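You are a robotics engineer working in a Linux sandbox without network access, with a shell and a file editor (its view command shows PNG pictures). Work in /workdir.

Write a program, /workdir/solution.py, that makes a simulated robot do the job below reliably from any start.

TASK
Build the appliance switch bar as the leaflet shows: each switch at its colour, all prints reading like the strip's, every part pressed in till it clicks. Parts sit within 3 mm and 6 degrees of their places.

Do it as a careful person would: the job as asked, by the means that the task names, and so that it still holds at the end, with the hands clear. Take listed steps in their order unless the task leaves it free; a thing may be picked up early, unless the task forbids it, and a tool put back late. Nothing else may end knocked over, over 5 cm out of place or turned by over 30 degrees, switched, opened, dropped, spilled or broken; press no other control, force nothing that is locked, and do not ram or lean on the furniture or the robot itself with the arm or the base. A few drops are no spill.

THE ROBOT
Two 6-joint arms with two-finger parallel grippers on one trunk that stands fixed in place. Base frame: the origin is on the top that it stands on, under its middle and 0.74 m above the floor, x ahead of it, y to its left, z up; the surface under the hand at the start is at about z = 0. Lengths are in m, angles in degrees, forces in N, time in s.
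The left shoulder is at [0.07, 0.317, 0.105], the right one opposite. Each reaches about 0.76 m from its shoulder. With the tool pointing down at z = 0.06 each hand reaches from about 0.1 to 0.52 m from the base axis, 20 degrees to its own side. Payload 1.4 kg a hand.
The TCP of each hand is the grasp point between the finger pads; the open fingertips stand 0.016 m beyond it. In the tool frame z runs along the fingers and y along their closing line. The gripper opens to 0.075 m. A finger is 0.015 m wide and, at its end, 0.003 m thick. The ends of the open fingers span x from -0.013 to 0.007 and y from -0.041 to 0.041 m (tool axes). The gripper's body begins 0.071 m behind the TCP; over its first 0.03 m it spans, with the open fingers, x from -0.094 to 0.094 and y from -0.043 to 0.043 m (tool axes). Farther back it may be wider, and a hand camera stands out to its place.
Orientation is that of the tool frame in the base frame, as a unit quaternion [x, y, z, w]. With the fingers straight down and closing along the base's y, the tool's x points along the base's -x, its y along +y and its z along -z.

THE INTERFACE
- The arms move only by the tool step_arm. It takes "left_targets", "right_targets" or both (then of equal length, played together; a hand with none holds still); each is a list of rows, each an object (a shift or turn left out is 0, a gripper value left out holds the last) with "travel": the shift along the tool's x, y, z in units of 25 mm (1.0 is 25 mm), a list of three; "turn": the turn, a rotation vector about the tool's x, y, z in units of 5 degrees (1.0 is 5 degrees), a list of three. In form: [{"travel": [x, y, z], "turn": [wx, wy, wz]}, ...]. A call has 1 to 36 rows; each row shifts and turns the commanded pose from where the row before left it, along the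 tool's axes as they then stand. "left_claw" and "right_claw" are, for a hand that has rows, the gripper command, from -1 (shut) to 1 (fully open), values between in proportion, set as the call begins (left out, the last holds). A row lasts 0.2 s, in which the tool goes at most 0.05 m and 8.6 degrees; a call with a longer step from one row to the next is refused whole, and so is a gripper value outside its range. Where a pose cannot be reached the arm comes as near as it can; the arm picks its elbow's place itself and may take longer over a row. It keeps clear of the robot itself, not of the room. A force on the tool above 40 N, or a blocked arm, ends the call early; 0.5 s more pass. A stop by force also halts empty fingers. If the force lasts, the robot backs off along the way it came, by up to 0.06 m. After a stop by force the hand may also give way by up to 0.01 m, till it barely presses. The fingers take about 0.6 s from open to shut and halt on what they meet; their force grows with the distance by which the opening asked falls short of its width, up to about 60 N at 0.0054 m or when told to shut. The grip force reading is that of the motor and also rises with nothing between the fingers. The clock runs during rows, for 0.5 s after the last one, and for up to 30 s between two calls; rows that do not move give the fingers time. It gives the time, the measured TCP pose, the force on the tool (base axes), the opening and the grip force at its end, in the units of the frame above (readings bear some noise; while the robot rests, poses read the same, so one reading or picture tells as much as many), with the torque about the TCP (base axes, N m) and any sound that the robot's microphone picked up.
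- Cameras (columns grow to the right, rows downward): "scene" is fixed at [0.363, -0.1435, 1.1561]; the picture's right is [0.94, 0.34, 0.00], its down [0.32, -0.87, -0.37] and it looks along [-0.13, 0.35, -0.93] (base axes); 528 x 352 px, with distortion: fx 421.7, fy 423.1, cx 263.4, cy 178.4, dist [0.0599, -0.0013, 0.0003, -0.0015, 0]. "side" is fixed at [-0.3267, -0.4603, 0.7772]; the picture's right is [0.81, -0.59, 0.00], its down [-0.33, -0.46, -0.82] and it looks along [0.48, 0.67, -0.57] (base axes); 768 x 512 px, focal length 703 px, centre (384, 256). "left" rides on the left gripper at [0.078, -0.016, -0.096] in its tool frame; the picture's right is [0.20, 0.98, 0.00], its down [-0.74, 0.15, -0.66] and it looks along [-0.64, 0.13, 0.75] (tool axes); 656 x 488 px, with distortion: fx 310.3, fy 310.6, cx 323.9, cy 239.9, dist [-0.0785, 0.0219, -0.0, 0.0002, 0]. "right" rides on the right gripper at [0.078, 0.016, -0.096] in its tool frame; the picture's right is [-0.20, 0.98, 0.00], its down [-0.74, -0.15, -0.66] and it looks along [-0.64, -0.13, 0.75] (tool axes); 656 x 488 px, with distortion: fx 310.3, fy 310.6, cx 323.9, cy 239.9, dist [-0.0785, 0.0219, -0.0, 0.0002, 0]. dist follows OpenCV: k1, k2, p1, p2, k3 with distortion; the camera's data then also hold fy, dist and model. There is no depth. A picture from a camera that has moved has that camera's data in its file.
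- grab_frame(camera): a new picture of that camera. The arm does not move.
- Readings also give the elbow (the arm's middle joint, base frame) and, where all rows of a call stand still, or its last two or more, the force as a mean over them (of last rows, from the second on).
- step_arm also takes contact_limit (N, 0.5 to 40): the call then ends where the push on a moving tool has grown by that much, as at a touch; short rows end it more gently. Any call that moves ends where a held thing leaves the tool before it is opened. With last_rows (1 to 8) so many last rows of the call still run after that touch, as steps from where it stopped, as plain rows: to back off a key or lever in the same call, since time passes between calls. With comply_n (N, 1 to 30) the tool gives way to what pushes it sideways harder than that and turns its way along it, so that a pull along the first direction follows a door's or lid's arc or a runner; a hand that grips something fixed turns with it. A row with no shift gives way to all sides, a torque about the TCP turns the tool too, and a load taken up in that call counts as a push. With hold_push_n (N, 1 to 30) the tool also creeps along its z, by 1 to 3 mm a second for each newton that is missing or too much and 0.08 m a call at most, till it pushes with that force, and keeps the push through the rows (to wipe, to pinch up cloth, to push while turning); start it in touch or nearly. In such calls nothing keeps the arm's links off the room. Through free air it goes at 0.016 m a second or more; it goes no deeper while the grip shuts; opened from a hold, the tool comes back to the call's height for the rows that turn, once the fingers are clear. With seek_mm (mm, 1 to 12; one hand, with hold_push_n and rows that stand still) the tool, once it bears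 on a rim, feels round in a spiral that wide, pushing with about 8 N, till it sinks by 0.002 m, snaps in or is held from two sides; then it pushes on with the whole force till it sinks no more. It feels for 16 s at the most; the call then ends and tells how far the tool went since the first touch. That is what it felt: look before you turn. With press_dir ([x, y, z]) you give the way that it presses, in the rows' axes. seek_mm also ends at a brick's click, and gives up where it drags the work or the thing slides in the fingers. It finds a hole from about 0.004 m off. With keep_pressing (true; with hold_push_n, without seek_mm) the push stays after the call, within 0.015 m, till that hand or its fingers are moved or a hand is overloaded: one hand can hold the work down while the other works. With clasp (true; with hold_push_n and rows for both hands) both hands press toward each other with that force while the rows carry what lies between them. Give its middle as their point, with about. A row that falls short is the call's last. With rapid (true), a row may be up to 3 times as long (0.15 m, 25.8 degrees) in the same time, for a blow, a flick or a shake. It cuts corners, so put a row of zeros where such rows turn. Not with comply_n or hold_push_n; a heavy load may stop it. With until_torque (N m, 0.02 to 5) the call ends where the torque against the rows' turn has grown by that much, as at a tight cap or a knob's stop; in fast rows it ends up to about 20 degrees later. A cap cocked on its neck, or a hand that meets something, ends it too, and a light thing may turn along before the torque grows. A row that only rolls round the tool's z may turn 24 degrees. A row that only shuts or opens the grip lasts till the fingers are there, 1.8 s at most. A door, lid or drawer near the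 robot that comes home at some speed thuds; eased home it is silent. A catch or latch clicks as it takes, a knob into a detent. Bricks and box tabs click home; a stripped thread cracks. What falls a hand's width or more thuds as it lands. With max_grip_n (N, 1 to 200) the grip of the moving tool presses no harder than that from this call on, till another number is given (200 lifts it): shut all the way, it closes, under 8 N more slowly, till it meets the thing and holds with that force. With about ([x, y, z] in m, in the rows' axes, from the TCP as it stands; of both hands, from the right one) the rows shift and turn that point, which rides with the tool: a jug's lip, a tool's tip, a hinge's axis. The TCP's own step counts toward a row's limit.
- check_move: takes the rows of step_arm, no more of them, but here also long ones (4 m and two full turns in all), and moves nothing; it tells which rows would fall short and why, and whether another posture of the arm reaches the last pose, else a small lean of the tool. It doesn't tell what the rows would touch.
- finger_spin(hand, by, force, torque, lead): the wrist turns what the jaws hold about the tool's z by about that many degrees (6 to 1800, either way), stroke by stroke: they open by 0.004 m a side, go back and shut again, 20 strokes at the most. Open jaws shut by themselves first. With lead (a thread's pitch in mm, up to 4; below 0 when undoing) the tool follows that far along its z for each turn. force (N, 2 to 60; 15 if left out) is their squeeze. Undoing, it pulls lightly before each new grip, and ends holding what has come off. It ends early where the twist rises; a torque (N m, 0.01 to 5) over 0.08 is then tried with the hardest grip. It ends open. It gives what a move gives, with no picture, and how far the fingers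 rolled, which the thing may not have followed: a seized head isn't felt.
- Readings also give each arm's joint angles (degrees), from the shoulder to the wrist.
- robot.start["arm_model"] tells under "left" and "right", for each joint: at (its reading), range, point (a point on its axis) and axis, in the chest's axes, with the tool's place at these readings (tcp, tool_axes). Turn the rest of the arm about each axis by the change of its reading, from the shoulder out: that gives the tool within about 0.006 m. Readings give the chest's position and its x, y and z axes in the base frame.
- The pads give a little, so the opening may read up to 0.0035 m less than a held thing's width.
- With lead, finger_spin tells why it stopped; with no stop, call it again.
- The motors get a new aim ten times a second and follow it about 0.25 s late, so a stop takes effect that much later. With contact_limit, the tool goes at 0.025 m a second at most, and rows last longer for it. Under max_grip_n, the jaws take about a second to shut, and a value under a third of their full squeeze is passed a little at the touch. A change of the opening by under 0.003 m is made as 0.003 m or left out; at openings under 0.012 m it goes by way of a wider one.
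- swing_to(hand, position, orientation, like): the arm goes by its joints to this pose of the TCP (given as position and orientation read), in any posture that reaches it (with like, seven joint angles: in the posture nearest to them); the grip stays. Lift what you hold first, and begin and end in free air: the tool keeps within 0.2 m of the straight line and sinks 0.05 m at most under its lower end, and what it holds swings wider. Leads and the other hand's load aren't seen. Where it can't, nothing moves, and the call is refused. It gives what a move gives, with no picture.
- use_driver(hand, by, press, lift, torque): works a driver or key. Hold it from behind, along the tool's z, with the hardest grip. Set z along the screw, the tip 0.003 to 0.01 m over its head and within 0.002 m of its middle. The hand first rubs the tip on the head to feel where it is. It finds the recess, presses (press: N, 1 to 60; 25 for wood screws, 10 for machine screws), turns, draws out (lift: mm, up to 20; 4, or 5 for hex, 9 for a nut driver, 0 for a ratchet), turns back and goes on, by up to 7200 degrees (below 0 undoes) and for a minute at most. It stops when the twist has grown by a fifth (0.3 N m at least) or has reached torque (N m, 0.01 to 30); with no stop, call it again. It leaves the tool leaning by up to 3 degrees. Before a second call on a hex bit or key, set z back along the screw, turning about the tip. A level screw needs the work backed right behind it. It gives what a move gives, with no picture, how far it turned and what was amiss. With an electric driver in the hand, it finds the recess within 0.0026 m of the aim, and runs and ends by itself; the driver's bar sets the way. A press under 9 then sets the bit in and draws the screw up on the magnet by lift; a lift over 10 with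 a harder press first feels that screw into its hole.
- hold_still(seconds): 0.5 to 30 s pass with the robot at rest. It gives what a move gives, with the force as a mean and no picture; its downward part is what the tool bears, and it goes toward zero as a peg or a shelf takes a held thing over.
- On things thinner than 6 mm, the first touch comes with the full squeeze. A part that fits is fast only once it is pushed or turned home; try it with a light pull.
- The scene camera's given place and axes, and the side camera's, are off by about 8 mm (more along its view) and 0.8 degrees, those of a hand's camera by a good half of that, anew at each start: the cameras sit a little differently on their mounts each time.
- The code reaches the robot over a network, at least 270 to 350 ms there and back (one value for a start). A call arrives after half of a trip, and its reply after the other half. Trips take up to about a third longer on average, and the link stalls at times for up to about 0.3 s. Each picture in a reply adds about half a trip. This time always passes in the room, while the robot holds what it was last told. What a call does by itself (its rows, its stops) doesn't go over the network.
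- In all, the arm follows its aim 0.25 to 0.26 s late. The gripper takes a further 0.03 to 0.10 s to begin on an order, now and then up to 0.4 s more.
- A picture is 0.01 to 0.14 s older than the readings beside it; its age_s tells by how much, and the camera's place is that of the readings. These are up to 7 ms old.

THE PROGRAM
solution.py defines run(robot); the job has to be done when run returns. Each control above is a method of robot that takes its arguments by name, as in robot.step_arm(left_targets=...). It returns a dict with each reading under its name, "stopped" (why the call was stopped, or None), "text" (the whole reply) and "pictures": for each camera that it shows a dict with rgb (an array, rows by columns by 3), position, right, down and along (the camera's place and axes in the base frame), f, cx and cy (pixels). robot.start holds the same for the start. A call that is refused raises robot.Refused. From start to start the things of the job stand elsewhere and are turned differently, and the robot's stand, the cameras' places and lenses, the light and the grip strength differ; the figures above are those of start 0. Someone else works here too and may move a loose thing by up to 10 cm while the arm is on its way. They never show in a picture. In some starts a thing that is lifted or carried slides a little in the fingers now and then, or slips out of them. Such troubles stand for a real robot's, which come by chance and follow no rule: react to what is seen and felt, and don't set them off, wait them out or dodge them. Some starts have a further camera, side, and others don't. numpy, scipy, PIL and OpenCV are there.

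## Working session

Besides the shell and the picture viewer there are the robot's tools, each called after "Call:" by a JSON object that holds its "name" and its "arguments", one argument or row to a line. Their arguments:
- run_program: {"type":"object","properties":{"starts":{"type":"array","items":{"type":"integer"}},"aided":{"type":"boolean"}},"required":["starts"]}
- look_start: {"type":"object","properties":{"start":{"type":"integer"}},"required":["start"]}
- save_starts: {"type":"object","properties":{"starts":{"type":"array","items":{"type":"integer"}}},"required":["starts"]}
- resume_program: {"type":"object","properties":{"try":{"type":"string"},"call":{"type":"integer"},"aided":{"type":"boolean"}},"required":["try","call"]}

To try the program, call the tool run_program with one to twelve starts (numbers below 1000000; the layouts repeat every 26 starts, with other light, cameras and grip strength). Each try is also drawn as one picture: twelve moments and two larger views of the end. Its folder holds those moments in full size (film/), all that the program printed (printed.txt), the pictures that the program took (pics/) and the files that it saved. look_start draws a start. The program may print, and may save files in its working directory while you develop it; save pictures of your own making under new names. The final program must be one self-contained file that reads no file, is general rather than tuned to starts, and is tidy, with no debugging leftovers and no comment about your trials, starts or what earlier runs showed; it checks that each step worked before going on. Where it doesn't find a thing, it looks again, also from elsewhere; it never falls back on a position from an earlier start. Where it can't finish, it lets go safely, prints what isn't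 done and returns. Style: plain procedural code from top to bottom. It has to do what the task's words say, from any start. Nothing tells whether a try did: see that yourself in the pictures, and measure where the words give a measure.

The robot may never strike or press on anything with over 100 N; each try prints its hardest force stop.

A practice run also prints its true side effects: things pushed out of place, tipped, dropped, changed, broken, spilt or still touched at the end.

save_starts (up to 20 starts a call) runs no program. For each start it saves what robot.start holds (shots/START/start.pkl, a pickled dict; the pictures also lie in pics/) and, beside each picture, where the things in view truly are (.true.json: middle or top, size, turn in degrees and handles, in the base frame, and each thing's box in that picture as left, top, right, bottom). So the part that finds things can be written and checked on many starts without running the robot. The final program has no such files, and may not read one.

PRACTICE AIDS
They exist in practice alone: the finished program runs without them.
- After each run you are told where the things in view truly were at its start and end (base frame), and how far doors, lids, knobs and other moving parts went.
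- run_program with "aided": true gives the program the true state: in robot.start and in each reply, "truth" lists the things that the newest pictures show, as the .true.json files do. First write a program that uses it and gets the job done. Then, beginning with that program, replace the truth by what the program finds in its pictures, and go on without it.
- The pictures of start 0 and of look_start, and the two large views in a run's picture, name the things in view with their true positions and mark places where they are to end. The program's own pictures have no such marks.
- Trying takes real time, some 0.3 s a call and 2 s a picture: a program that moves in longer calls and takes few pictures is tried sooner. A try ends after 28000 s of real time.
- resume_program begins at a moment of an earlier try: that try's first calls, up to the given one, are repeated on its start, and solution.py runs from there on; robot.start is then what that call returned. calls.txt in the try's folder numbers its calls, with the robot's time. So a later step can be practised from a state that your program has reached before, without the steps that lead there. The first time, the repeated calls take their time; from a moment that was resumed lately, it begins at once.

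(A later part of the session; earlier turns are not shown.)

```bash
cd /workdir; export OMP_NUM_THREADS=1; diff -r src src_056 && echo same; python fin.py _final.py; python lint.py; python fin.py; cp solution.py final_057.py; cat src/1_geometry.py
```

```text
same
1988 lines; longest 120 over 130: 0
unused top {'_', 'run'}
attrs never read set()
1988 lines; longest 120 over 130: 0
"""Builds the appliance switch bar: grommets, grid frame, switches, fuses, face plate.

Lengths are in mm, angles in degrees, and a pose is a 4 x 4 matrix. Everything is planned in
the frame of the bar, which is found in the pictures: the origin lies on the bench under the
box's middle, x runs along the bar the way the strip reads, y is the strip's "up", z is up.
Parts are found by fitting their edges to the hand cameras' pictures. Each sight of the bar
also improves a model of how far the arm truly is from its readings.
"""
import re
from types import SimpleNamespace as Record

import cv2
import numpy as np
from numpy.linalg import inv, norm
from scipy.spatial.transform import Rotation

job = Record(robot=None, reading=None, hands={}, parts=[], clicks=0, strip=[[] for _ in range(8)],
             random=np.random.default_rng(0))


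class Trouble(Exception):
    """A step did not work out; the caller looks again and makes a new plan."""


# ---------------------------------------------------------------- poses and solids

def turn(axis, degrees):
    angle = np.radians(np.asarray(degrees, float))
    k = "xyz".index(axis)
    i, j = (k + 1) % 3, (k + 2) % 3
    pose = np.zeros(angle.shape + (4, 4))
    pose[..., k, k] = pose[..., 3, 3] = 1
    pose[..., i, i] = pose[..., j, j] = np.cos(angle)
    pose[..., j, i], pose[..., i, j] = np.sin(angle), -np.sin(angle)
    return pose


def shift(x, y, z):
    offset = np.stack(np.broadcast_arrays(x, y, z), -1)
    pose = np.tile(np.eye(4), offset.shape[:-1] + (1, 1))
    pose[..., :3, 3] = offset
    return pose


def twist(six):
    """The pose for a shift and a rotation vector."""
    six = np.asarray(six, float)
    pose = shift(six[..., 0], six[..., 1], six[..., 2])
    pose[..., :3, :3] = Rotation.from_rotvec(np.radians(six[..., 3:])).as_matrix()
    return pose


def untwist(pose):
    rotation = np.degrees(Rotation.from_matrix(pose[..., :3, :3]).as_rotvec())
    return np.concatenate([pose[..., :3, 3], rotation], -1)


def carry(pose, points):
    return np.asarray(points, float) @ np.swapaxes(pose[..., :3, :3], -1, -2) + (
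        pose[:3, 3] if pose.ndim == 2 else pose[..., None, :3, 3])


def raised(pose, height):
    return shift(0, 0, height) @ pose


def lattice(*axes):
    return np.stack(np.meshgrid(*axes, indexing="ij"), -1).reshape(-1, len(axes)).astype(float)


def rectangle(x0, x1, y0, y1, z):
    return np.array([(x0, y0, z), (x1, y0, z), (x1, y1, z), (x0, y1, z)], float)


def circle(x, y, z, radius, sides=16):
    angle = np.arange(sides) * 2 * np.pi / sides
    radius = radius / np.cos(np.pi / sides)
    return np.c_[x + radius * np.cos(angle), y + radius * np.sin(angle), np.full(sides, z)]


def taper(low, high):
    """A solid is its eight corners; this one spans two level rectangles."""
    return np.r_[rectangle(*low), rectangle(*high)]


def block(x0, x1, y0, y1, z0, z1):
    return taper((x0, x1, y0, y1, z0), (x0, x1, y0, y1, z1))


def drum(radius, z0, z1, slabs=6):
    a, b = radius * np.cos(np.pi / 2 / slabs), radius * np.sin(np.pi / 2 / slabs)
    return list(carry(turn("z", np.arange(slabs) * 180 / slabs), block(-a, a, -b, b, z0, z1)))


def outline(corners):
    return list(zip(corners, np.roll(corners, -1, 0)))


def wires(solid):
    return outline(solid[:4]) + outline(solid[4:]) + list(zip(solid[:4], solid[4:]))


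def spread_along(edges, spacing):
    """Points along edges, and the edges' directions at them."""
    points, directions = [], []
    for a, b in np.array(edges, float):
        count = max(1, round(norm(b - a) / spacing))
        points += [a + (b - a) * (k + 0.5) / count for k in range(count)]
        directions += [(b - a) / norm(b - a)] * count
    return np.array(points), np.array(directions)


def sides(solids):
    return np.asarray(solids)[:, [(0, 1, 2, 3), (4, 5, 6, 7), (0, 1, 5, 4), (1, 2, 6, 5), (2, 3, 7, 6), (3, 0, 4, 7)]]


def faces(solids):
    """The solids' bounding planes, as 6 x solids x 4; inside is below zero."""
    quads = sides(solids)
    normals = np.cross(quads[:, :, 2] - quads[:, :, 0], quads[:, :, 3] - quads[:, :, 1])
    middles = quads.mean(2)
    outward = np.sign((normals * (middles - middles.mean(1, keepdims=True))).sum(2, keepdims=True))
    normals *= outward / norm(normals, axis=2, keepdims=True)
    return np.concatenate([normals, -(normals * middles).sum(2, keepdims=True)], 2).swapaxes(0, 1)


def in_batches(function, items):
    """Keeps the function's work arrays small."""
    return np.concatenate([function(some) for some in np.array_split(np.asarray(items), len(items) // 500 + 1)])


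def heights(planes, points):
    return np.float32(planes) @ np.float32(np.c_[points, np.ones(len(points))]).T


def distance(planes, points):
    return in_batches(lambda some: heights(planes, some).max(0).min(0), points)


def hidden(planes, points, eye, grown=-0.15):
    """Which points the solids, grown by so much, hide from the eye."""
    there = heights(planes, [eye]) - grown

    def is_cut_off(some):
        here = heights(planes, some) - grown
        with np.errstate(divide="ignore", invalid="ignore"):
            crossing = here / (here - there)
        return (np.where(here > 0, crossing, 0).max(0) < np.where(there > 0, crossing, 1).min(0)).any(0)

    return in_batches(is_cut_off, points)


# ---------------------------------------------------------------- the parts and the bench

def make_shape(solids, edges, spacing, hull=None):
    points, directions = spread_along(edges, spacing)
    hull = solids if hull is None else hull
    skin = np.r_[np.concatenate(hull), spread_along(sum(map(wires, hull), []), 6 * spacing)[0]]
    return Record(solids=np.array(solids), planes=faces(solids), points=points, directions=directions,
                  hull=np.array(hull), skin=skin)


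SLOTS = (np.arange(8) - 3.5) * 26
BOX_TOP, FLOOR = 47.9, 21.8
GRID_THICK, PLATE_THICK = 8.5, 9.0
FLANGE, BODY, LABEL, ROCKER = 10.3, 22.2, 10.9, 13.8
CAP, STEM = 9.0, 6.0


def bar_shape():
    board, box = block(-159.9, 159.9, -54.9, 54.9, 0, 18), block(-127.9, 127.9, -25.8, 25.8, 18, BOX_TOP)
    solids = [board, block(-109, 109, -23.2, 23.2, 18, 21.8),
              block(-127.9, 127.9, -25.8, -23.2, 18, BOX_TOP), block(-127.9, 127.9, 23.2, 25.8, 18, BOX_TOP),
              block(-127.9, -109, -25.8, 25.8, 18, BOX_TOP), block(109, 127.9, -25.8, 25.8, 18, BOX_TOP)]
    edges = wires(board) + wires(box) + outline(rectangle(-109, 109, -23.2, 23.2, BOX_TOP))
    edges += outline(rectangle(-110.2, 110.2, -52.1, -31.8, 18))
    for x in SLOTS[::2]:
        edges += outline(rectangle(x - 11.1, x + 11.1, -40, -33.3, 18))
    for x in (-60, 60):
        edges += outline(circle(x, 0, 21.8, 10))
    return make_shape(solids, edges, 4)


def frame_shape(length, width, thick, windows, holes=()):
    """A flat frame, its origin in the middle of its underside."""
    whole = block(-length, length, -width, width, 0, thick)
    side = windows[0][3]
    ribs = np.r_[-length, np.ravel([window[:2] for window in windows]), length].reshape(-1, 2)
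    solids = [block(-length, length, -width, -side, 0, thick), block(-length, length, side, width, 0, thick)]
    solids += [block(a, b, -width, width, 0, thick) for a, b in ribs]
    edges = wires(whole) + sum((outline(rectangle(*window, thick)) for window in windows), [])
    edges += sum((outline(circle(x, y, thick, 2.7, 8)) for x, y in holes), [])
    return make_shape(solids, edges, 3.5, [whole] if holes else None)


def module_shape(face):
    """Its origin lies under the flange, z points out of the face and y is the print's "up".
    Its corners are rounded, so the edges that a picture shows lie a little inside its hull."""
    hull = [block(-12.4, 12.4, -19, 19, 0, FLANGE), block(-10.2, 10.2, -16.45, 16.45, -BODY, 0),
            block(-9.65, 9.65, -14.4, 14.4, FLANGE, FLANGE + 3)]
    flange, body = block(-12, 12, -19.05, 19.05, -0.1, 10.5), block(-10.05, 10.05, -16.5, 16.5, -BODY, -0.1)
    rocker = taper((-9.5, 9.5, -14.4, 14.4, 10.5), (-8.9, 8.9, -14.4, 14.4, ROCKER))
    edges = wires(flange) + wires(body)[:4] + wires(body)[8:]
    if face == "rocker":
        return make_shape([flange, body, rocker], edges + wires(rocker), 2, hull)
    if face == "label":
        edges += outline(rectangle(-8.2, 8.2, -14.6, 14.6, LABEL))
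    return make_shape([flange, body], edges, 2, hull)


def grommet_shape():
    """Its origin lies under the cap."""
    rims = ((CAP, 11.5), (CAP - 1.5, 13), (0, 13), (-STEM, 7.9))
    edges = sum((outline(circle(0, 0, z, radius, 32)) for z, radius in rims), [])
    solids = drum(13, 0, CAP - 1.5) + drum(11.5, 0, CAP) + drum(7.9, -STEM, 0)
    return make_shape(solids, edges, 2.5, drum(13, 0, CAP, 4) + drum(9.5, -STEM, 0, 2))


BAR = bar_shape()
COLOURS = ("red", "yellow", "green", "blue")
SHAPES = dict.fromkeys(COLOURS, module_shape("rocker"))
SHAPES.update(
    fuse=module_shape("label"), module=module_shape(None), grommet=grommet_shape(),
    grid=frame_shape(129, 27, GRID_THICK, [(x - 10.9, x + 10.9, -17, 17) for x in SLOTS],
                     [(-117, 0), (117, -12), (117, 12)]),
    plate=frame_shape(134, 29, PLATE_THICK, [(-104.5, 104.5, -20, 20)]))
FRAMES = ("grid", "plate")
MODULES = (*COLOURS, "fuse", "module")

# The ways a part can rest on the bench.
UPRIGHT = shift(0, 0, BODY)
ON_SIDE = shift(0, 0, 12.35) @ turn("y", -84.4)
MODULE_RESTS = [ON_SIDE, UPRIGHT, shift(0, 0, 18.9) @ turn("x", 83.5), shift(0, 0, FLANGE + 1.2) @ turn("y", 180)]
GROMMET_RESTS = [shift(0, 0, STEM + 0.4), shift(0, 0, 10.1) @ turn("y", 51), shift(0, 0, 13) @ turn("y", 90),
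                 shift(0, 0, CAP) @ turn("y", 180)]
RESTS = dict.fromkeys(MODULES, MODULE_RESTS) | {"grommet": GROMMET_RESTS, "grid": [], "plate": []}
TOPPLING = shift(0, 0, 15.2) @ turn("y", -106)  # let go like this, a module settles on its side
RAILS = lattice(np.arange(-120, 121, 20), (-23.5, 23.5), [GRID_THICK])

# What stands round the bar: the rack, three leaflet stands and the neighbouring job's place.
RACK = [block(-266, 266, 127, 143, 0, 6)] + [block(x - 8, x + 8, 105, 165, 0, 12) for x in (-250, -50, 50, 250)]
RACK_PLACES = {"grid": shift(-155, 135, 12), "plate": shift(155, 135, 12)}
LEAFLETS = [taper((-480, -48, 192, 385, 0), (-480, -48, 345, 360, 275)),
            taper((396, 830, 192, 385, 0), (396, 830, 345, 360, 275)),
            taper((-44, 387, 372, 390, 0), (-44, 387, 228, 245, 276)), block(-44, 387, 193, 390, 0, 6),
            *[taper((x - 8, x + 8, 198, 380, 0), (x - 8, x + 8, 258, 270, 215)) for x in (47, 298)]]
NEIGHBOUR = [block(417, 463, -53, -7, 0, 36), block(465, 620, -70, 75, 0, 24), block(450, 600, 90, 170, 0, 74),
             block(690, 900, -170, 200, 0, 280)]
BENCH = (-490, 470, -330, 200)


def is_over_bench(points, border=0):
    return ((points[..., :2] > np.add(BENCH[::2], border)) & (points[..., :2] < np.add(BENCH[1::2], -border))).all(-1)
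```

```bash
cd /workdir; cat src/2_arm.py
```

```text
# ---------------------------------------------------------------- the arms

LIMITS = np.array([(-140, 140), (-86, 116), (4, 173), (-86.5, 86.5), (-86, 86), (-116, 116)])
FRICTION = np.array([0.3, 0.6, 0.5, 0.32, 0.4, 0.32])  # how far each joint trails its command
EFFORT = np.array([1.2, 1.2, 1, 0.8, 0.7, 0.6])
FOLDED = np.array([0, -15, 100, 80, 0, 0.0])
DOWN = turn("y", 180)
# How large an arm's errors may be: joint offsets, sag, stand, tool and link lengths.
ERROR_SIZES = np.r_[1, 1, 1, 3, 1.5, 2.5, 0.5, 0.7, 1.2, 0.3, 0.7, 0.3, 20, 20, 6, 0.6, 0.6, 1.5,
                    1, 1, 1, 0.2, 0.2, 0.2, 1.5, 1.5, 1.5]


def chain(q, longer=(0, 0, 0)):
    """Upper arm, forearm, wrist and tool in the frame of the arm's foot."""
    upper = turn("z", q[..., 0]) @ shift(20, 0, 0) @ turn("y", q[..., 1])
    fore = upper @ shift(0, 0, 264 + longer[0]) @ turn("y", q[..., 2])
    wrist = fore @ shift(-60, 0, 245 + longer[1]) @ turn("y", q[..., 3])
    tool = wrist @ shift(0, 0, 74 + longer[2]) @ turn("x", q[..., 4]) @ turn("z", q[..., 5]) @ shift(44, 0, 166.2)
    return upper, fore, wrist, tool


def unchain(tool):
    """The joint angles for a pose in the frame of the arm's foot; past reach, the elbow leaves its range."""
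    x, y, z = np.moveaxis((tool @ [-44, 0, -166.2, 1])[..., :3], -1, 0)
    swing = np.degrees(np.arctan2(y, x))
    axes = turn("z", -swing) @ tool
    pitch = np.arctan2(axes[..., 0, 2], axes[..., 2, 2]) % (2 * np.pi)
    yaw, roll = -np.arcsin(np.clip(axes[..., 1, 2], -1, 1)), np.arctan2(axes[..., 1, 0], axes[..., 1, 1])
    out, up, fore = np.hypot(x, y) - 20 - 74 * np.sin(pitch), z - 74 * np.cos(pitch), np.hypot(60, 245)
    cosine = (out ** 2 + up ** 2 - 264 ** 2 - fore ** 2) / (2 * 264 * fore)
    bend = np.arccos(np.clip(cosine, -1, 1))
    shoulder = np.arctan2(out, up) - np.arctan2(fore * np.sin(bend), 264 + fore * np.cos(bend))
    elbow = np.where(cosine < 0.985, bend + np.arctan2(60, 245), 0)
    return np.stack([swing, *np.degrees([shoulder, elbow, pitch - shoulder - elbow, yaw, roll])], -1)


def links(hand, q, errors=None):
    """Where the links truly are, in the bar's frame, when the joints read q."""
    errors = hand.errors if errors is None else errors
    angles = np.radians(np.moveaxis(q, -1, 0))
    upper, fore, pitch = np.cumsum(angles[1:4], 0)
    on_wrist = np.sin(pitch) / 2
    on_elbow = on_wrist + 0.84 * np.sin(fore - 0.24)
    loads = np.stack([on_elbow + 0.88 * np.sin(upper), on_elbow, on_wrist, np.cos(angles[5]),
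                      np.sin(angles[4]), np.sin(angles[5])], -1)
    sag = (loads * errors[6:12]) @ np.eye(6)[[1, 2, 3, 3, 4, 4]]
    *arm, tool = (hand.stand @ twist(errors[12:18]) @ link for link in chain(q + errors[:6] + sag, errors[24:]))
    return *arm, tool @ twist(errors[18:24])


def tool_at(hand, q):
    return links(hand, q)[3]


def joints_for(hand, tool):
    """The joint readings that truly bring the tool to this pose."""
    to_foot = inv(hand.stand @ twist(hand.errors[12:18]))
    ideal = unchain(to_foot @ tool)
    q = ideal - hand.errors[:6]
    for _ in range(2):
        q = q + np.clip(ideal - unchain(to_foot @ tool_at(hand, q)), -3, 3)
    return np.where(ideal[..., 2:3] > 0, q, 999)


def slack(q):
    """Degrees left to the nearest joint limit."""
    return np.minimum(q - LIMITS[:, 0], LIMITS[:, 1] - q).min(-1)


def sensitivity(hand, q):
    """How the tool's pose, in its own axes, changes with each of the arm's errors."""
    nudged = [links(hand, q, hand.errors + step)[3] for step in np.eye(len(ERROR_SIZES)) * 0.01]
    return untwist(inv(tool_at(hand, q)) @ np.array(nudged)).T / 0.01


def learn(hand, q, tool, noise):
    """Kalman update of the arm's errors from a sighting of the tool's true pose."""
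    before = hand.errors
    for _ in range(2):
        slope = sensitivity(hand, q)
        gain = hand.doubt @ slope.T @ inv(slope @ hand.doubt @ slope.T + noise)
        hand.errors = before + gain @ (untwist(inv(tool_at(hand, q)) @ tool) + slope @ (hand.errors - before))
    hand.doubt = hand.doubt - gain @ slope @ hand.doubt


def set_up_hand(name):
    side = 1 if name == "left" else -1
    foot = np.add(job.reading["arm_model"][name]["point"][0], job.reading["chest position"]) * 1000
    foot = shift(foot[0], foot[1], job.reading["chest position"][2] * 1000)
    mount = shift(78, -16 * side, -96.8)
    mount[:3, :3] = Rotation.from_matrix(np.transpose(
        [(0.2025 * side, 0.9793, 0), (-0.7387, 0.153 * side, -0.6565), (-0.643, 0.133 * side, 0.7543)])).as_matrix()
    job.hands[name] = Record(name=name, side=side, foot=foot, stand=foot, mount=mount, errors=0 * ERROR_SIZES,
                             doubt=np.diag(ERROR_SIZES ** 2), calibrated=False, usable=True, anchored=False,
                             held=None, grip=None, aside=np.r_[75 if name == "left" else 0, FOLDED[1:]],
                             barred=np.full((1, 6), 999.0), trail=np.zeros((0, 6)))


def ask(control, **arguments):
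    """Calls the robot, and counts the parts that are heard to click home or to pop out."""
    reply = getattr(job.robot, control)(**arguments)
    heard = str(reply.get("heard"))
    job.clicks += heard.count("snap") + heard.count("click") - heard.count("pop")
    return reply


def take_picture(camera):
    return ask("grab_frame", camera=camera)["pictures"][camera]


def take_reading(reading):
    job.reading = reading
    for hand in job.hands.values():
        hand.read = shift(*np.multiply(reading[hand.name + "_position"], 1000))
        hand.read[:3, :3] = Rotation.from_quat(reading[hand.name + "_orientation"]).as_matrix()
        hand.q = unchain(inv(hand.foot) @ hand.read)
        hand.width = reading[hand.name + "_gripper_width"] * 1000
    return reading


# ---------------------------------------------------------------- keeping clear

# A finger's sections: z, back, front and thickness.
FINGER = np.array([(16, -5, 7.6, 2.8), (-12, -28.5, 7.8, 7.5), (-38, -55, 8, 18), (-50, -88, 8, 23), (-62, -90, 9, 25)])


def gripper_solids(width):
    pieces = [taper((b0, f0, 0, t0, z0), (b1, f1, 0, t1, z1))
              for (z0, b0, f0, t0), (z1, b1, f1, t1) in zip(FINGER, FINGER[1:])]
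    finger = np.array(pieces) + (0, width / 2, 0)
    return np.r_[finger, finger * (1, -1, 1), [block(-94, 12, -62, 62, -100, -61)]]


def gripper_balls(hand, width):
    """Balls (x, y, z, radius) in the tool's frame that cover fingers, body and camera."""
    balls = []
    for z in (16, 12, 7, 2, -3, -7, -12, -22, -34, -44, -51, -60):
        back, front, thick = (np.interp(-z, -FINGER[:, 0], FINGER[:, k]) for k in (1, 2, 3))
        section = [(front, 0), (front, thick), (back, 0), (back - (z < -50), thick * (0.6 if z > -40 else 0.95))]
        if z < -5:
            section.append(((back + front) / 2, thick * 0.8))
        balls += [(x, side * (width / 2 + y), z, (16 - z) / 30) for x, y in section for side in (-1, 1)]
    balls += [(x, y, -84, 17) for x in (-79, -42, -2) for y in (-35, 0, 35)]
    balls += [(-44, 0, z, 42) for z in (-120, -150, -180)]
    balls += [(82, -16 * hand.side, -102, 24), (45, -10 * hand.side, -108, 14), (15, -5 * hand.side, -112, 14)]
    return np.array(balls)


def arm_solids(hand, q):
    """Foot, upper arm, forearm and wrist."""
    upper, fore, wrist, _ = links(hand, q)
    foot = hand.stand @ twist(hand.errors[12:18])
    return [carry(foot, block(-38, 38, -102, 102, -105, -100)), *carry(foot, np.array(drum(46, -105, -45, 3))),
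            carry(foot @ turn("z", q[0]), block(-40, 58, -42, 42, -45, 40)),
            carry(upper, block(-34, 34, -36, 36, 0, 305)),
            carry(fore, block(-95, 35, -40, 40, -35, 280)), carry(wrist, block(-105, 40, -45, 45, -40, 180))]


def surroundings(hand, but=None):
    """All solids that the hand could meet while the other arm is aside, except one part and its own arm."""
    other = job.hands["right" if hand.name == "left" else "left"]
    mast = carry(hand.stand @ inv(hand.foot), np.array([block(-48, 48, -48, 48, 0, 800), *drum(62, 0, 25, 2)]))
    solids = [*BAR.solids, *RACK, *LEAFLETS, *NEIGHBOUR, *mast, *arm_solids(other, other.aside),
              carry(tool_at(other, other.aside), block(-100, 105, -70, 70, -130, 25))]
    for part in job.parts:
        if part is not but and part is not hand.held:
            solids += list(carry(part.pose, SHAPES[part.kind].hull))
    return solids


def clearance(hand, q, planes, width, load=None):
    """For each posture, the least gap from the hand (with the load's points) and arm to everything else."""
    upper, fore, wrist, tool = links(hand, q)
    balls = gripper_balls(hand, width)
    if load is not None:
        balls = np.r_[balls, np.c_[load, np.zeros(len(load))]]
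    hand_points = carry(tool, balls[:, :3])
    arm_points = [carry(wrist, [(0, 0, 0), (-50, 0, 35), (-68, 0, 74)]),
                  carry(fore, [(-60, 0, z) for z in (40, 110, 180)]), carry(upper, [(0, 0, 264)])]
    points = np.concatenate([hand_points, *arm_points], 1)
    radii = np.r_[balls[:, 3], 45, 42, 46, 45, 42, 42, 55]
    gaps = np.minimum(distance(planes, points.reshape(-1, 3)).reshape(len(q), -1), points[..., 2]) - radii
    foot = hand.stand @ twist(hand.errors[12:18])
    on_foot, on_arm = carry(inv(foot), hand_points), carry(inv(upper), hand_points)
    to_foot = np.maximum(norm(on_foot[..., :2], axis=2) - 46, on_foot[..., 2] + 20)
    on_arm[..., 2] -= np.clip(on_arm[..., 2], 0, 264)
    to_arm = np.maximum(norm(on_arm[..., ::2], axis=2) - 35, np.abs(on_arm[..., 1]) - 42)
    to_barred = 3 * (norm((q[:, None] - hand.barred) * (0.4, 0.7, 1, 1, 0.7, 0.3), axis=2) - 7)
    return np.c_[gaps, np.minimum(to_foot, to_arm) - np.minimum(balls[:, 3], 14), to_barred].min(1)


def room_at_foot(hand, q, width):
    """The hand's gap to about where the robot refuses it: a box round the arm's foot and a ball round its shoulder."""
    upper, _, _, tool = chain(q)
    balls = gripper_balls(hand, width)
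    points = carry(tool, balls[:, :3])
    to_box = norm(np.maximum(np.abs(points + (0, 0, 105)) - (21, 94, 49), 0), axis=2) - 13
    to_ball = norm(points - carry(upper, [(-6, 0, 10)]), axis=2) - 53
    return (np.minimum(to_box, to_ball) - np.minimum(balls[:, 3], 14)).min(1)


def load_points(hand):
    return None if hand.held is None else carry(hand.grip, SHAPES[hand.held.kind].skin)


# ---------------------------------------------------------------- moving

def hover_over(tool):
    """Back from a pose, half way between straight up and straight back."""
    away = (0, 0, 1) - tool[..., :3, 2]
    return shift(*np.moveaxis(45 * away / norm(away, axis=-1, keepdims=True), -1, 0)) @ tool


def anchor(hand):
    """Makes the commanded pose known, which it is not at the start, after a stop or once it has drifted."""
    if not hand.anchored:
        hand.aim = np.clip(hand.q, LIMITS[:, 0], LIMITS[:, 1])
        hand.command = hand.foot @ chain(hand.aim)[3]
        try:
            take_reading(ask("swing_to", hand=hand.name, position=(hand.command[:3, 3] / 1000).tolist(),
                             orientation=Rotation.from_matrix(hand.command[:3, :3]).as_quat().tolist(),
                             like=list(job.reading[hand.name + "_joint angles"])))
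            hand.anchored = True
        except job.robot.Refused:
            hand.anchored = False


def targets(hand, commands):
    """The rows that lead from the first of some commanded poses through the others."""
    rows = untwist(inv(commands[:-1]) @ np.array(commands[1:]))
    rows = [{"travel": (row[:3] / 25).tolist(), "turn": (row[3:] / 5).tolist()} for row in rows]
    return {hand.name + "_targets": rows}


def step(hand, commands, **options):
    try:
        reading = take_reading(ask("step_arm", **targets(hand, commands), **options))
    except job.robot.Refused as refusal:
        hand.anchored = False
        raise Trouble("a move was refused: %s" % refusal)
    if reading["stopped"] or "out of reach" in reading["text"]:
        hand.anchored = False
    return reading


def set_fingers(hand, width, **options):
    step(hand, [np.eye(4), np.eye(4)], **options, **{hand.name + "_claw": float(np.clip(width / 37.5 - 1, -1, 1))})


def shun(hand, q):
    """Keeps the arm away from this posture from now on."""
    hand.barred = np.r_[hand.barred, [q]]


def first_refused(hand, postures):
    """The first posture on the way through these that the robot would not take, or None."""
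    corners = np.r_[[hand.aim], postures]
    along = np.r_[0, np.cumsum(norm(np.diff(corners, axis=0), axis=1) + 0.01)]
    marks = np.sort(np.r_[along[1:], np.linspace(0, along[-1], 37 - len(postures))[1:-1]])
    q = np.transpose([np.interp(marks, along, joint) for joint in corners.T])
    try:
        text = ask("check_move", **targets(hand, [hand.command, *hand.foot @ chain(q)[3]]))["text"]
    except job.robot.Refused:
        return None
    refused = re.search(r"fall short: row (\d+)", text)
    return q[int(refused[1]) - 1] if refused else None


def follow(hand, postures, pace=1.0, lead=FRICTION):
    """Moves the joints through the postures, easing in and out, and leading each by its friction while it moves."""
    anchor(hand)
    commands = [hand.command]
    for q in postures:
        start, way, hand.aim = hand.aim, q - hand.aim, q
        path = hand.foot @ chain(np.linspace(start, q, 9))[3]
        pieces = untwist(inv(path[:-1]) @ path[1:])
        length = 8 * max(norm(pieces[:, :3], axis=1).max() / (46 * pace), norm(pieces[:, 3:], axis=1).max() / 8)
        share = np.r_[0.4, np.ones(int(np.ceil(length))), 0.35, 0.15] if length > 0.4 else np.ones(1)
        share = (np.cumsum(share) / share.sum())[:, None]
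        commands += list(hand.foot @ chain(start + share * way + lead * np.sign(way) * (np.abs(way) > 0.04))[3])
    hand.command = hand.foot @ chain(hand.aim)[3]
    commands += [commands[-1], hand.command]
    for first in range(0, len(commands) - 1, 36):
        reading = step(hand, commands[first:first + 37])
        if reading["stopped"]:
            raise Trouble("the arm was stopped: %s" % reading["stopped"])
        if "out of reach" in reading["text"] and np.abs(hand.q - hand.aim).max() > 4:
            raise Trouble("the arm fell short")


def glide(hand, tool, pace=0.2, lead=FRICTION):
    """A short straight move of the tool."""
    anchor(hand)
    start = tool_at(hand, hand.aim)
    way = untwist(inv(start) @ tool)
    pieces = int(norm(way[:3]) // 35) + 1
    postures = joints_for(hand, start @ twist(np.outer(np.arange(1, pieces + 1) / pieces, way)))
    if slack(postures).min() < -4:
        raise Trouble("a pose is out of reach")
    follow(hand, np.clip(postures, LIMITS[:, 0] - 0.5, LIMITS[:, 1] + 0.5), pace, lead)


def nudge(hand, point, offset, roll=0):
    """Shifts a point of the tool by a small offset, using the joints that follow small steps best."""
    joints = [1, 3, 4]
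    q = hand.aim + np.eye(6)[5] * (roll if abs(roll) > 0.08 else 0)
    tools = tool_at(hand, q + np.r_[np.zeros((1, 6)), np.eye(6)[joints] * 0.01])
    offset = offset - carry(tools[0], point) + carry(tool_at(hand, hand.aim), point)
    slope = (carry(tools[1:], [point])[:, 0] - carry(tools[0], point)).T / 0.01
    change = np.linalg.solve(slope.T @ slope + 0.05 * np.eye(3), slope.T @ offset)
    change[np.abs(change) * norm(slope, axis=0) < (0.5, 0.3, 0.3)] = 0
    q[joints] += np.clip(change, -2, 2)
    follow(hand, [np.clip(q, LIMITS[:, 0] - 0.5, LIMITS[:, 1] + 0.5)])


def settle(hand, tool, within):
    """Trims the tool's position by the readings."""
    for _ in range(3):
        offset = tool[:3, 3] - tool_at(hand, hand.q)[:3, 3]
        if norm(offset) < within or norm(offset) > 7:
            break
        nudge(hand, (0, 0, 0), offset)
    return norm(tool[:3, 3] - tool_at(hand, hand.q)[:3, 3])


def clear_route(hand, goal, margin, extra):
    """The shortest way to a posture over up to two stops that keeps the margin, except near its ends.
    A load is carried over the bench only."""
    planes, load, width = faces(surroundings(hand)), load_points(hand), hand.width
    ends = np.array([hand.aim, goal])
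    tools = tool_at(hand, ends)
    room = clearance(hand, ends, planes, width, load)
    lifted = joints_for(hand, np.concatenate([raised(tools, height) for height in (25, 55, 90)]))
    folded = np.where([1, 0, 0, 0, 0, 1], ends, FOLDED)
    midway = [(ends.mean(0) + folded.mean(0) * share) / (1 + share) for share in (0.3, 1)]
    stops = np.r_[lifted, hand.trail[-4:], folded, (ends + folded) / 2, midway]
    strewn = stops[job.random.integers(6, len(stops), extra)] + job.random.normal(0, 10 + extra / 8, (extra, 6))
    stops = np.r_[stops, strewn]
    stops = np.r_[ends, stops[slack(stops) > 0]]
    checked = {}

    def clear(a, b):
        if (a, b) not in checked:
            q = np.linspace(stops[a], stops[b], int(norm((stops[a] - stops[b]) * EFFORT) / 2.5) + 3)
            places = tool_at(hand, q)[:, :3, 3]
            away = norm(places[:, None] - tools[:, :3, 3], axis=2)
            needed = np.minimum((room - 1.5 + away / 5).min(1), margin)
            safe = load is None or (is_over_bench(places, 20) | (away.min(1) < 40)).all()
            checked[a, b] = safe and (clearance(hand, q, planes, width, load) >= needed).all()
        return checked[a, b]

    between = range(2, len(stops))
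    lengths = norm((stops[:, None] - stops) * EFFORT, axis=2) + 10
    routes = [(0, 1)] + [(0, a, 1) for a in between] + [(0, a, b, 1) for a in between for b in between if a != b]
    for route in sorted(routes, key=lambda route: lengths[route[:-1], route[1:]].sum()):
        legs = list(zip(route, route[1:]))
        if all(clear(a, b) for a, b in [legs[0], legs[-1]] + legs):
            return stops[list(route[1:])]
    return None


def travel(hand, goal, width=None, then=()):
    """Sets the fingers and goes to a posture by a clear way, if the robot would go on from there to some others."""
    if width is not None and abs(width - hand.width) > 1.5:
        set_fingers(hand, width)
    anchor(hand)
    tries = [(16, 24), (16, 90), (8, 90), (4, 150)]
    for _ in range(8):
        route = clear_route(hand, goal, *tries[0])
        if route is None:
            tries = tries[1:] or tries
            continue
        refused = first_refused(hand, [*route, *then])
        if refused is None:
            hand.trail = np.r_[hand.trail, route]
            follow(hand, route)
            hand.anchored &= norm((hand.read - hand.command)[:3, 3]) < 3 and np.abs(hand.q - goal).max() < 2
            if np.abs(hand.q - goal).max() > 6:
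                raise Trouble("the arm did not arrive")
            return
        dbg('  REFUSED', refused.round(), 'goal', goal.round())
        shun(hand, refused)
        if min(norm(refused - end) for end in (goal, *then)) < 12:
            break
    if len(tries) > 1:
        shun(hand, goal)
    raise Trouble("no clear way for the arm")


def approach(hand, tool, width=None):
    """Goes to the hover pose that belongs to a pose of the tool."""
    above, there = joints_for(hand, np.array([hover_over(tool), tool]))
    travel(hand, above, width, [np.clip(there, LIMITS[:, 0], LIMITS[:, 1])])
```

```bash
cd /workdir; cat src/5_planning.py; cat src/7_job.py
```

```text
# ---------------------------------------------------------------- planning a part's way to its seat

def grasp_pair(place, tilt, width, cost, pad=(1, 0, 13), play=8):
    """The two grasps that close along the place's y, tilted about it, with the place at this point of the pads."""
    return [Record(tool=place @ turn("y", tilt) @ DOWN @ turn("z", flip) @ inv(shift(*pad)),
                   width=width, opening=min(75, width + 2 * play), cost=cost) for flip in (0, 180)]


def grasps_for(kind):
    """Grasps as poses of the tool in the part's frame; the usual ones cost nothing."""
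    grasps = []
    if kind == "grommet":
        for tilt, play in lattice((-16, -8, 0, -25, 12, -35, 24, 35), (7, 4)):
            place = shift(0, 0, 2.6 + 4.5 * abs(np.sin(np.radians(tilt))))
            pad = (1.3 - np.clip(tilt / 8, -2, 2), 0, 16)
            grasps += grasp_pair(place, tilt, 25.5, abs(tilt + 12) // 10 + 7 - play, pad, play)[:1]
        for tilt, play in lattice(np.arange(48, 313, 12), (7, 4)):
            from_below = CAP - 2.4 - 6.5 * abs(np.sin(np.radians(tilt)))
            height, depth = (CAP / 2, 12) if abs(tilt - 180) > 55 else (from_below, 16)
            grasps += grasp_pair(shift(0, 0, height), tilt, 25.5, 11 - play, (1.3, 0, depth), play)[:1]
        grasps += grasp_pair(shift(0, 0, -1.5), 180, 16, 12, (1.3, 0, 16), 4)[:1]
    elif kind in FRAMES:
        width = np.ptp(SHAPES[kind].skin[:, 1])
        for x, tilt, depth in lattice((0, -30, 30, -60, 60), (0, -12, 12, -24, 24), (9, 14)):
            cost = (x / 15) ** 2 + abs(tilt) // 13 * 2 + depth - 9
            grasps += grasp_pair(shift(x, 0, 4.5), tilt, width, cost, (0, 0, depth))
        for x, side, tilt in lattice((-13, 13, -39, 39, -65, 65), (-1, 1), (0,) if kind == "grid" else (0, -20, 20)):
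            rail = shift(x, side * (width / 2 - 4.8), 4.5)
            grasps += grasp_pair(rail, tilt, 9.6, 12 + abs(x) // 20, (-1.5, 0, 13.5), 6)
        inner, outer = SHAPES[kind].solids[-1, :2, 0]
        for end, tilt in lattice((-1, 1), (0, -22, 22, -41, 41, -44, 44)):
            end_bar = shift(end * (inner + outer) / 2, tilt / 10, 5 + abs(tilt) / 14) @ turn("z", 90)
            pair = grasp_pair(end_bar, tilt, outer - inner, 14, (1.3, 0, 13), 6)
            grasps += [grasp for grasp in pair if grasp.tool[2, 0] < 0.5]
    else:
        flange, across, deep = shift(0, 0, FLANGE / 2), turn("z", 90), shift(0, 0, -4.8) @ turn("x", 90)
        grasps += grasp_pair(flange, 0, 38, 0, (-1, 0, 13)) + grasp_pair(flange @ across, 0, 24.8, 12, (-1, 0, 13))
        grasps += grasp_pair(shift(0, 0, -10), 180, 32.9, 3)
        for side in (-1, 1):
            grasps += grasp_pair(flange, 20 * side, 38, 6, (-1, 0, 13))
            for tilt in (126, 135, 144):
                grasps += grasp_pair(shift(2 * side, 0, -13), tilt * side, 32.9, 3)
            for tilt in (36, 42, 48, 57, 66, 75, 84.4, 94, 103, 112, 122, 132):
                grasps += grasp_pair(flange @ shift(3.5 * side, 0, 0), tilt * side, 38, 0 if tilt in (42, 84.4) else 1)
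                grasps += grasp_pair(flange @ shift(6 * side, 0, 0), tilt * side, 38, 8, play=4)
            for tilt in (42, 54, 66, 78, 90, 102, 114, 126, 138):
                grasps += grasp_pair(deep @ shift(3 * side, 0, 0), tilt * side, 34.8, 12, play=5)
                grasps += grasp_pair(flange @ across @ shift(10 * side, 0, 0), tilt * side, 24.8, 3)
            grasps += grasp_pair(flange @ shift(10.5 * side, 0, 0), 84.4 * side, 38, 9, play=5)
    return grasps


def hold_costs(hand, tools, opening, planes, lean, least=1, shut_to=None):
    """How awkward it is to take or let go of a part with the tool at these poses; endless where it can't be done."""
    costs = np.full(len(tools), np.inf)
    left = np.flatnonzero(hand.usable & (tools[:, 2, 2] < -np.cos(np.radians(lean))))
    if len(left):
        q, above = joints_for(hand, np.array([tools[left], hover_over(tools[left])]))
        spare = np.minimum(slack(q), slack(above) + 1)
        left, q, above, spare = (values[spare > 1.5] for values in (left, q, above, spare))
    if len(left):
        gap = np.minimum(clearance(hand, q, planes, opening), clearance(hand, above, planes, opening) - 2)
        if shut_to:
            gap[clearance(hand, q, planes, shut_to) < -0.3] = -np.inf
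        room = np.minimum(room_at_foot(hand, q, opening), room_at_foot(hand, above, opening))
        askew = np.maximum(opening * np.abs(tools[left, 2, 1]) - 6, 0)
        strain = np.abs(q[:, 4]) / 60 + np.maximum(q[:, 2] - 128, 0) / 4 + np.maximum(7 - room, 0) ** 2 / 5 + askew
        costs[left] = np.where((gap > least) & (room > -5), 14 / np.maximum(gap, 1) + 8 / spare + strain, np.inf)
    return costs + 3 * (hand.name == "right")


def placing_costs(hand, plan, grasp, planes, least=1):
    tools = plan.poses @ grasp.tool
    return np.r_[hold_costs(hand, tools[plan.is_seat], grasp.width + 5, planes, plan.lean, least),
                 hold_costs(hand, tools[~plan.is_seat], grasp.opening, planes, 56, least)]


def topples(part, poses):
    """Whether the part is set down in these poses only to fall, or be pushed, on to another face."""
    return poses[..., 2, 2] < 0.3 if part.kind in FRAMES else np.isclose(poses[..., 2, 2], TOPPLING[2, 2])


def ways_to_set_down(part):
    """The right way up, and the ways of resting or toppling that lead there from how the part lies now."""
    if part.kind in FRAMES:
        on_edge = [shift(0, 25 * side, SHAPES[part.kind].skin[:, 1].max()) @ turn("x", 90 * side) for side in (-1, 1)]
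        return [np.eye(4), *on_edge] if part.upside_down else [np.eye(4)]
    if part.kind in MODULES:
        rests = [rest @ turn("z", angle) for rest in MODULE_RESTS for angle in (0, 180)]
        now = max(rests, key=lambda rest: rest[2, :3] @ part.pose[2, :3])
        if now[2, 2] < -0.9:
            return [UPRIGHT, now, TOPPLING, TOPPLING @ turn("z", 180)]
        return [UPRIGHT] if now[2, 2] > 0.9 else [UPRIGHT, now]
    standing, tipped, on_edge, upside_down = GROMMET_RESTS
    halfway = (tipped, raised(on_edge @ turn("y", 5), 2.7)) if part.pose[2, 2] < 0.5 else ()
    rests = [standing] + [rest @ turn("z", angle) for rest in halfway for angle in (0, 180)]
    return rests + [upside_down] if part.pose[2, 2] < -0.5 else rests


def resting_places(part, seat):
    """Poses on free bench, near the part and its seat, in which it can be set down for a new grasp."""
    hand, is_frame, effort = job.hands["left"], part.kind in FRAMES, min(part.failures, 4)
    planes = faces([*surroundings(hand, part), *arm_solids(hand, hand.q)[:5]])
    spots = lattice(np.arange(BENCH[0] + 70, BENCH[1] - 60, 20), np.arange(BENCH[2] + 70, BENCH[3] - 10, 20), [10])
    turns = turn("z", np.arange(-85, 86, 10) if is_frame else np.arange(0, 360, 20))
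    spines = spots[:, None, None] + carry(turns, lattice(np.arange(-120, 121, 40) if is_frame else [0], [0], [0]))
    rooms = (distance(planes, spines.reshape(-1, 3)).reshape(spines.shape[:3]) * is_over_bench(spines, 10)).min(2)
    free = rooms > 45 - 3 * effort
    detour = 0.6 * norm(spots - seat[:3, 3], axis=1) + 0.4 * norm(spots - part.pose[:3, 3], axis=1)
    merit = 2.5 * np.minimum(rooms.max(1), 90) + 60 * is_over_bench(spots, 130) - detour
    chosen = []
    for k in np.argsort(-merit):
        is_apart = all(norm(spots[k] - spots[other]) > (45 if is_frame else 65) for other in chosen)
        if free[k].any() and is_apart and len(chosen) < 9 + 3 * effort + 30 * part.upside_down:
            chosen.append(k)
    return [shift(*spots[k, :2], 0) @ turns[free[k]] @ rest for k in chosen for rest in ways_to_set_down(part)]


def make_plan(part, seat):
    """The poses that the part can be brought to, with the cost of getting from each to the seat."""
    seats = seat @ turn("z", np.arange(0, 360, 90 if part.kind == "grommet" else 360))[:0 if part.upside_down else None]
    poses = np.concatenate([seats, *resting_places(part, seat)])
    plan = Record(poses=poses, is_seat=np.arange(len(poses)) < len(seats), lean=12 if part.kind in MODULES else 28,
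                  planes={name: faces(surroundings(hand, part)) for name, hand in job.hands.items()})
    dearest = 4 * (part.failures + (part.pose[2, 2] < (0.9 if part.kind == "grommet" else -0.9)))
    dearest += 14 * part.upside_down + 5 * (part.kind in FRAMES)
    costs = np.array([placing_costs(hand, plan, grasp, plan.planes[hand.name]) + grasp.cost / 2
                      for hand in job.hands.values() for grasp in grasps_for(part.kind) if grasp.cost <= dearest])
    detour = (norm(poses[:, :3, 3] - seat[:3, 3], axis=1) + norm(poses[:, :3, 3] - part.pose[:3, 3], axis=1)) / 150
    plan.to_go = np.select([plan.is_seat, topples(part, poses)], [0, 100 + detour], np.inf)
    for _ in range(4):
        onward = (costs + plan.to_go).min(1, keepdims=True)
        plan.to_go = np.minimum(plan.to_go, (costs + onward).min(0) + detour + 12)
    return plan


def like_poses(part):
    """The poses that can't be told from the part's own, out of the bench if it seems sunk into that."""
    sunk = max(0, -carry(part.pose, SHAPES[part.kind].points)[:, 2].min())
    return raised(part.pose, sunk) @ turn("z", np.arange(0, 360, 15 if part.kind == "grommet" else 360))


def choose_grasp(part, plan):
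    """The best hand and grasp for the part as it lies, if there is one. After failures, chance has a say."""
    poses, options = like_poses(part), []
    for hand in job.hands.values():
        for grasp in grasps_for(part.kind):
            costs = hold_costs(hand, poses @ grasp.tool, grasp.opening, plan.planes[hand.name], 56, 1, grasp.width)
            costs += grasp.cost + part.failures * job.random.uniform(0, 4, len(poses))
            options.append((costs.min(), hand, grasp, poses[costs.argmin()]))
    least, best = np.inf, (None, None)
    for cost, hand, grasp, pose in sorted(options, key=lambda option: option[0]):
        if cost + (0 if abs(grasp.tool[2, 2]) > 0.85 else plan.to_go[~plan.is_seat].min()) < least:
            cost += (placing_costs(hand, plan, grasp, plan.planes[hand.name]) + plan.to_go).min()
            if cost < least:
                least, best, part.pose = cost, (hand, grasp), pose
    return best


def choose_place(hand, plan, may_fit):
    """The index of the best of the plan's poses for the part as it is held, if it can be brought to any."""
    as_held = Record(tool=inv(hand.grip), width=hand.grasp.width, opening=hand.grasp.opening)
    costs = placing_costs(hand, plan, as_held, faces(surroundings(hand)), -0.7) + np.minimum(plan.to_go, 500)
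    costs += norm(joints_for(hand, plan.poses @ as_held.tool) - hand.q, axis=1) / 100
    costs[plan.is_seat] += 0 if may_fit else np.inf
    return costs.argmin() if np.isfinite(costs.min()) else None


def touches(spot, turns, width, but=None, moves=()):
    """Ways to set the fingertips on a spot and then move them, as (cost, hand, pose of the tool), the best first."""
    ways = []
    for hand in job.hands.values():
        tools = spot @ turns @ DOWN @ shift(-1.3, 0, -16)
        planes = faces(surroundings(hand, None if moves else but))
        costs = hold_costs(hand, tools, width, planes, 56) + 30 * (1 + tools[:, 2, 2])
        for move in moves:
            tools, costs = tools[np.isfinite(costs)], costs[np.isfinite(costs)]
            costs += hold_costs(hand, shift(*move) @ tools, width, faces(surroundings(hand, but)), 56)
        ways += [(cost, hand, tool) for cost, tool in zip(costs, tools) if np.isfinite(cost)]
    return sorted(ways, key=lambda way: way[0])


def any_leans():
    towards, lean, spin = job.random.uniform(0, (360, 55, 360), (900, 3)).T
    return turn("z", towards) @ turn("y", lean) @ turn("z", spin)


def choose_shove(part):
    """A hand, a pose of its shut fingers behind the part and a move that pushes that to where it is easier to take."""
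    skin = carry(part.pose, SHAPES[part.kind].skin)
    middle = (skin.min(0) + skin.max(0)) / 2
    planes = {name: faces(surroundings(hand, part)) for name, hand in job.hands.items()}
    left = job.hands["left"]
    near = faces([*surroundings(left, part), *arm_solids(left, left.q)[:5]])
    headings = turn("z", np.arange(0, 360, 20) + job.random.uniform(0, 20))[:, :3, 0]
    room = np.array([[distance(near, skin + heading * far).min() for far in (0, 9, 22, 45)] for heading in headings])
    free = (room.min(1) > np.minimum(room[:, 0] - 1, 4)) & is_over_bench(middle + 45 * headings, 45)
    ends = (shift(*45 * headings.T)[:, None] @ like_poses(part)).reshape(-1, 4, 4)
    costs = np.min([hold_costs(hand, ends @ grasp.tool, grasp.opening, planes[hand.name], 56) + grasp.cost
                    for hand in job.hands.values() for grasp in grasps_for(part.kind)], 0)
    costs = costs.reshape(len(headings), -1).min(1)
    for heading in headings[free][np.argsort((np.minimum(costs, 40) - np.minimum(room[:, -1], 90) / 3)[free])]:
        for gap in (9, 20):
            spot, move = middle + (((skin - middle) @ heading).min() - gap) * heading, (gap + 40) * heading
            ways = touches(shift(*spot[:2], skin[:, 2].min() + 8), any_leans(), 0, part, [move, move / 2])
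            if ways and ways[0][0] < 45:
                return *ways[0][1:], move
    raise Trouble("the part can't be got at")


# ---------------------------------------------------------------- the job

def next_part(seats):
    """The handiest loose part for one of the open seats, and that seat's index."""
    held = [hand.held for hand in job.hands.values() if hand.held is not None]
    pairs = []
    for part in held or job.parts:
        for index, (kind, seat) in enumerate(seats):
            if not part.fitted and (part.kind == kind or part.kind == "module" and kind in MODULES):
                bother = 250 * part.failures - 500 * (part.pose[2, 2] > 0.9) + 800 * (part.kind != kind)
                pairs.append((norm((part.pose - seat)[:3, 3]) + bother, index, part))
    if pairs:
        return min(pairs, key=lambda pair: pair[0])[1:]
    return (0, held[0]) if held else None


def find_part(seats):
    """Like next_part, but looks round while a part is missing, and doubts first the unsure colours and then all."""
    kind = seats[0][0]

    def nothing_to_seek():
        all_known = kind in MODULES and sum(part.kind in MODULES for part in job.parts) >= len(SLOTS)
        return all_known or next_part(seats) is not None

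    for doubted in (LEGIBLE - 1, LEGIBLE, 0):
        explore(nothing_to_seek, fallen=kind)
        if next_part(seats) is not None:
            break
        for part in job.parts:
            if part.kind in MODULES and not part.fitted and part.evidence <= doubted:
                part.kind, part.evidence = "module", LEGIBLE - 1
    return next_part(seats)


def recover(hand):
    """After trouble: rises clear and, if the part has left the fingers, looks for it."""
    for _ in range(3):
        try:
            set_fingers(hand, 0 if hand.held else hand.width)
            place = tool_at(hand, hand.q)[:3, 3]
            if hand.held is None or not is_empty(hand):
                return rise(hand)
            forget(hand.held)
            hand.held, kind, count = None, hand.held.kind, len(job.parts)
            rise(hand)
            set_fingers(hand, 75)
            notice(look(hand))
            return any(explore(lambda: len(job.parts) > count, around, kind) for around in (place, None))
        except Trouble as trouble:
            dbg('TROUBLE in recovery', trouble)
            continue


def take(part, plan):
    """Picks the part up or, where that keeps failing, moves it to where it is easier."""
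    hand, grasp = choose_grasp(part, plan)
    part.misses += 1
    if part.misses > (1 if hand is None else 4) and part.kind not in FRAMES and (hand is None or part.misses % 2):
        shove(part)
    elif hand is None:
        dbg('NOGRASP', part.kind, part.pose[:3, 3], part.failures)
        part.failures += 1
    else:
        dbg('PICK', part.kind, 'at', part.pose[:3, 3], hand.name, 'cost', grasp.cost, 'from', -grasp.tool[:3, 2], 'x', grasp.tool[:3, 0])
        pick_up(hand, part, grasp)


def bring(hand, plan, kind):
    """Brings the held part to its seat, or else to where it can be taken better."""
    part = hand.held
    is_right = part.kind == kind and (kind not in MODULES or part.evidence == LEGIBLE)
    place = choose_place(hand, plan, is_right and hand.tries < 2)
    if place is None:
        dbg('PUT BACK')
        part.failures += 1
        return put_back(hand)
    pose = plan.poses[place]
    dbg('PLACE', part.kind, pose[:3, 3], pose[2, :3], plan.is_seat[place], part.evidence)
    if not plan.is_seat[place]:
        return set_down(hand, pose)
    insert(hand, pose)
    if not has_clicked() and is_in_seat(hand, part, pose):
        for along in (0, 70, -70) if part.kind in FRAMES else (0, 0):
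            if not has_clicked():
                press(part, pose, along)
        # A frame looks alike from both sides, but clicks only one way up.
        part.upside_down = part.kind in FRAMES and not has_clicked()
    if not has_clicked():
        raise Trouble("the part did not click")
    part.pose, part.fitted = pose, True
    job.clicks = count_fitted()


def fill(seats):
    """Fits a part to each of the seats, given as (kind, pose), and takes those off the list."""
    for _ in range(20 + 20 * len(seats)):
        part = None
        try:
            found = find_part(seats)
            if found is None:
                break
            index, part = found
            kind, seat = seats[index]
            plan = make_plan(part, seat)
            if all(hand.held is None for hand in job.hands.values()):
                take(part, plan)
            for hand in job.hands.values():
                if hand.held is part:
                    bring(hand, plan, kind)
        except Trouble as trouble:
            dbg('TROUBLE', trouble)
            print("Trying again, as %s." % trouble)
            if part is not None:
                part.failures += 1
            for hand in job.hands.values():
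                if hand.held is not None or np.abs(hand.q - hand.aside).max() > 5:
                    recover(hand)
        if part is not None and part.fitted:
            del seats[index]
        elif part is not None and part.failures > 6 and all(hand.held is None for hand in job.hands.values()):
            forget(part)
        if not seats:
            return
    raise Trouble("no %s could be fitted" % seats[0][0])


def switch_slots():
    """The slot of each colour, as the strip shows."""
    hand = job.hands["left"]
    for x in (-60, 60, 0, -90, 90, None):
        votes = np.array([[seen.count(colour) for seen in job.strip] for colour in COLOURS])
        slots = votes.argmax(1)
        if len(set(slots)) == len(COLOURS) and (votes.max(1) > 2 * (votes.sum(1) - votes.max(1)) + 1).all():
            return slots
        if x is not None and reach_any(hand, job.random.permutation(viewpoints(hand, (x, -42, 18), (170, 210))[:30])):
            look(hand)
    raise Trouble("the strip could not be read")


def leave():
    """Sets down whatever is still held and takes the hands clear."""
    for hand in job.hands.values():
        for _ in range(4):
            try:
                if hand.held is not None:
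                    put_back(hand)
                if np.abs(hand.q - hand.aside).max() > 5:
                    rise(hand)
                    travel(hand, hand.aside, 75)
            except Trouble:
                recover(hand)


def run(robot):
    to_do = ["grommets", "grid frame", "switches", "fuses", "face plate"]
    try:
        get_ready(robot)
        explore(lambda: len(job.parts) >= 12)
        slots, top = switch_slots(), BOX_TOP + 8.8
        dbg(slots, [''.join(v[0] for v in votes) for votes in job.strip]); _parts()
        for seats in ([("grommet", shift(x, 0, FLOOR)) for x in (-60, 60)],
                      [("grid", shift(0, 0, BOX_TOP + 0.6))],
                      [(colour, shift(SLOTS[slot], 0, top)) for colour, slot in zip(COLOURS, slots)],
                      [("fuse", shift(x, 0, top)) for x in np.delete(SLOTS, slots)],
                      [("plate", shift(0, 0, top))]):
            fill(seats)
            del to_do[0]
    except Trouble as trouble:
        print("Not done, as %s: %s." % (trouble, ", ".join(to_do)))
    leave()
```

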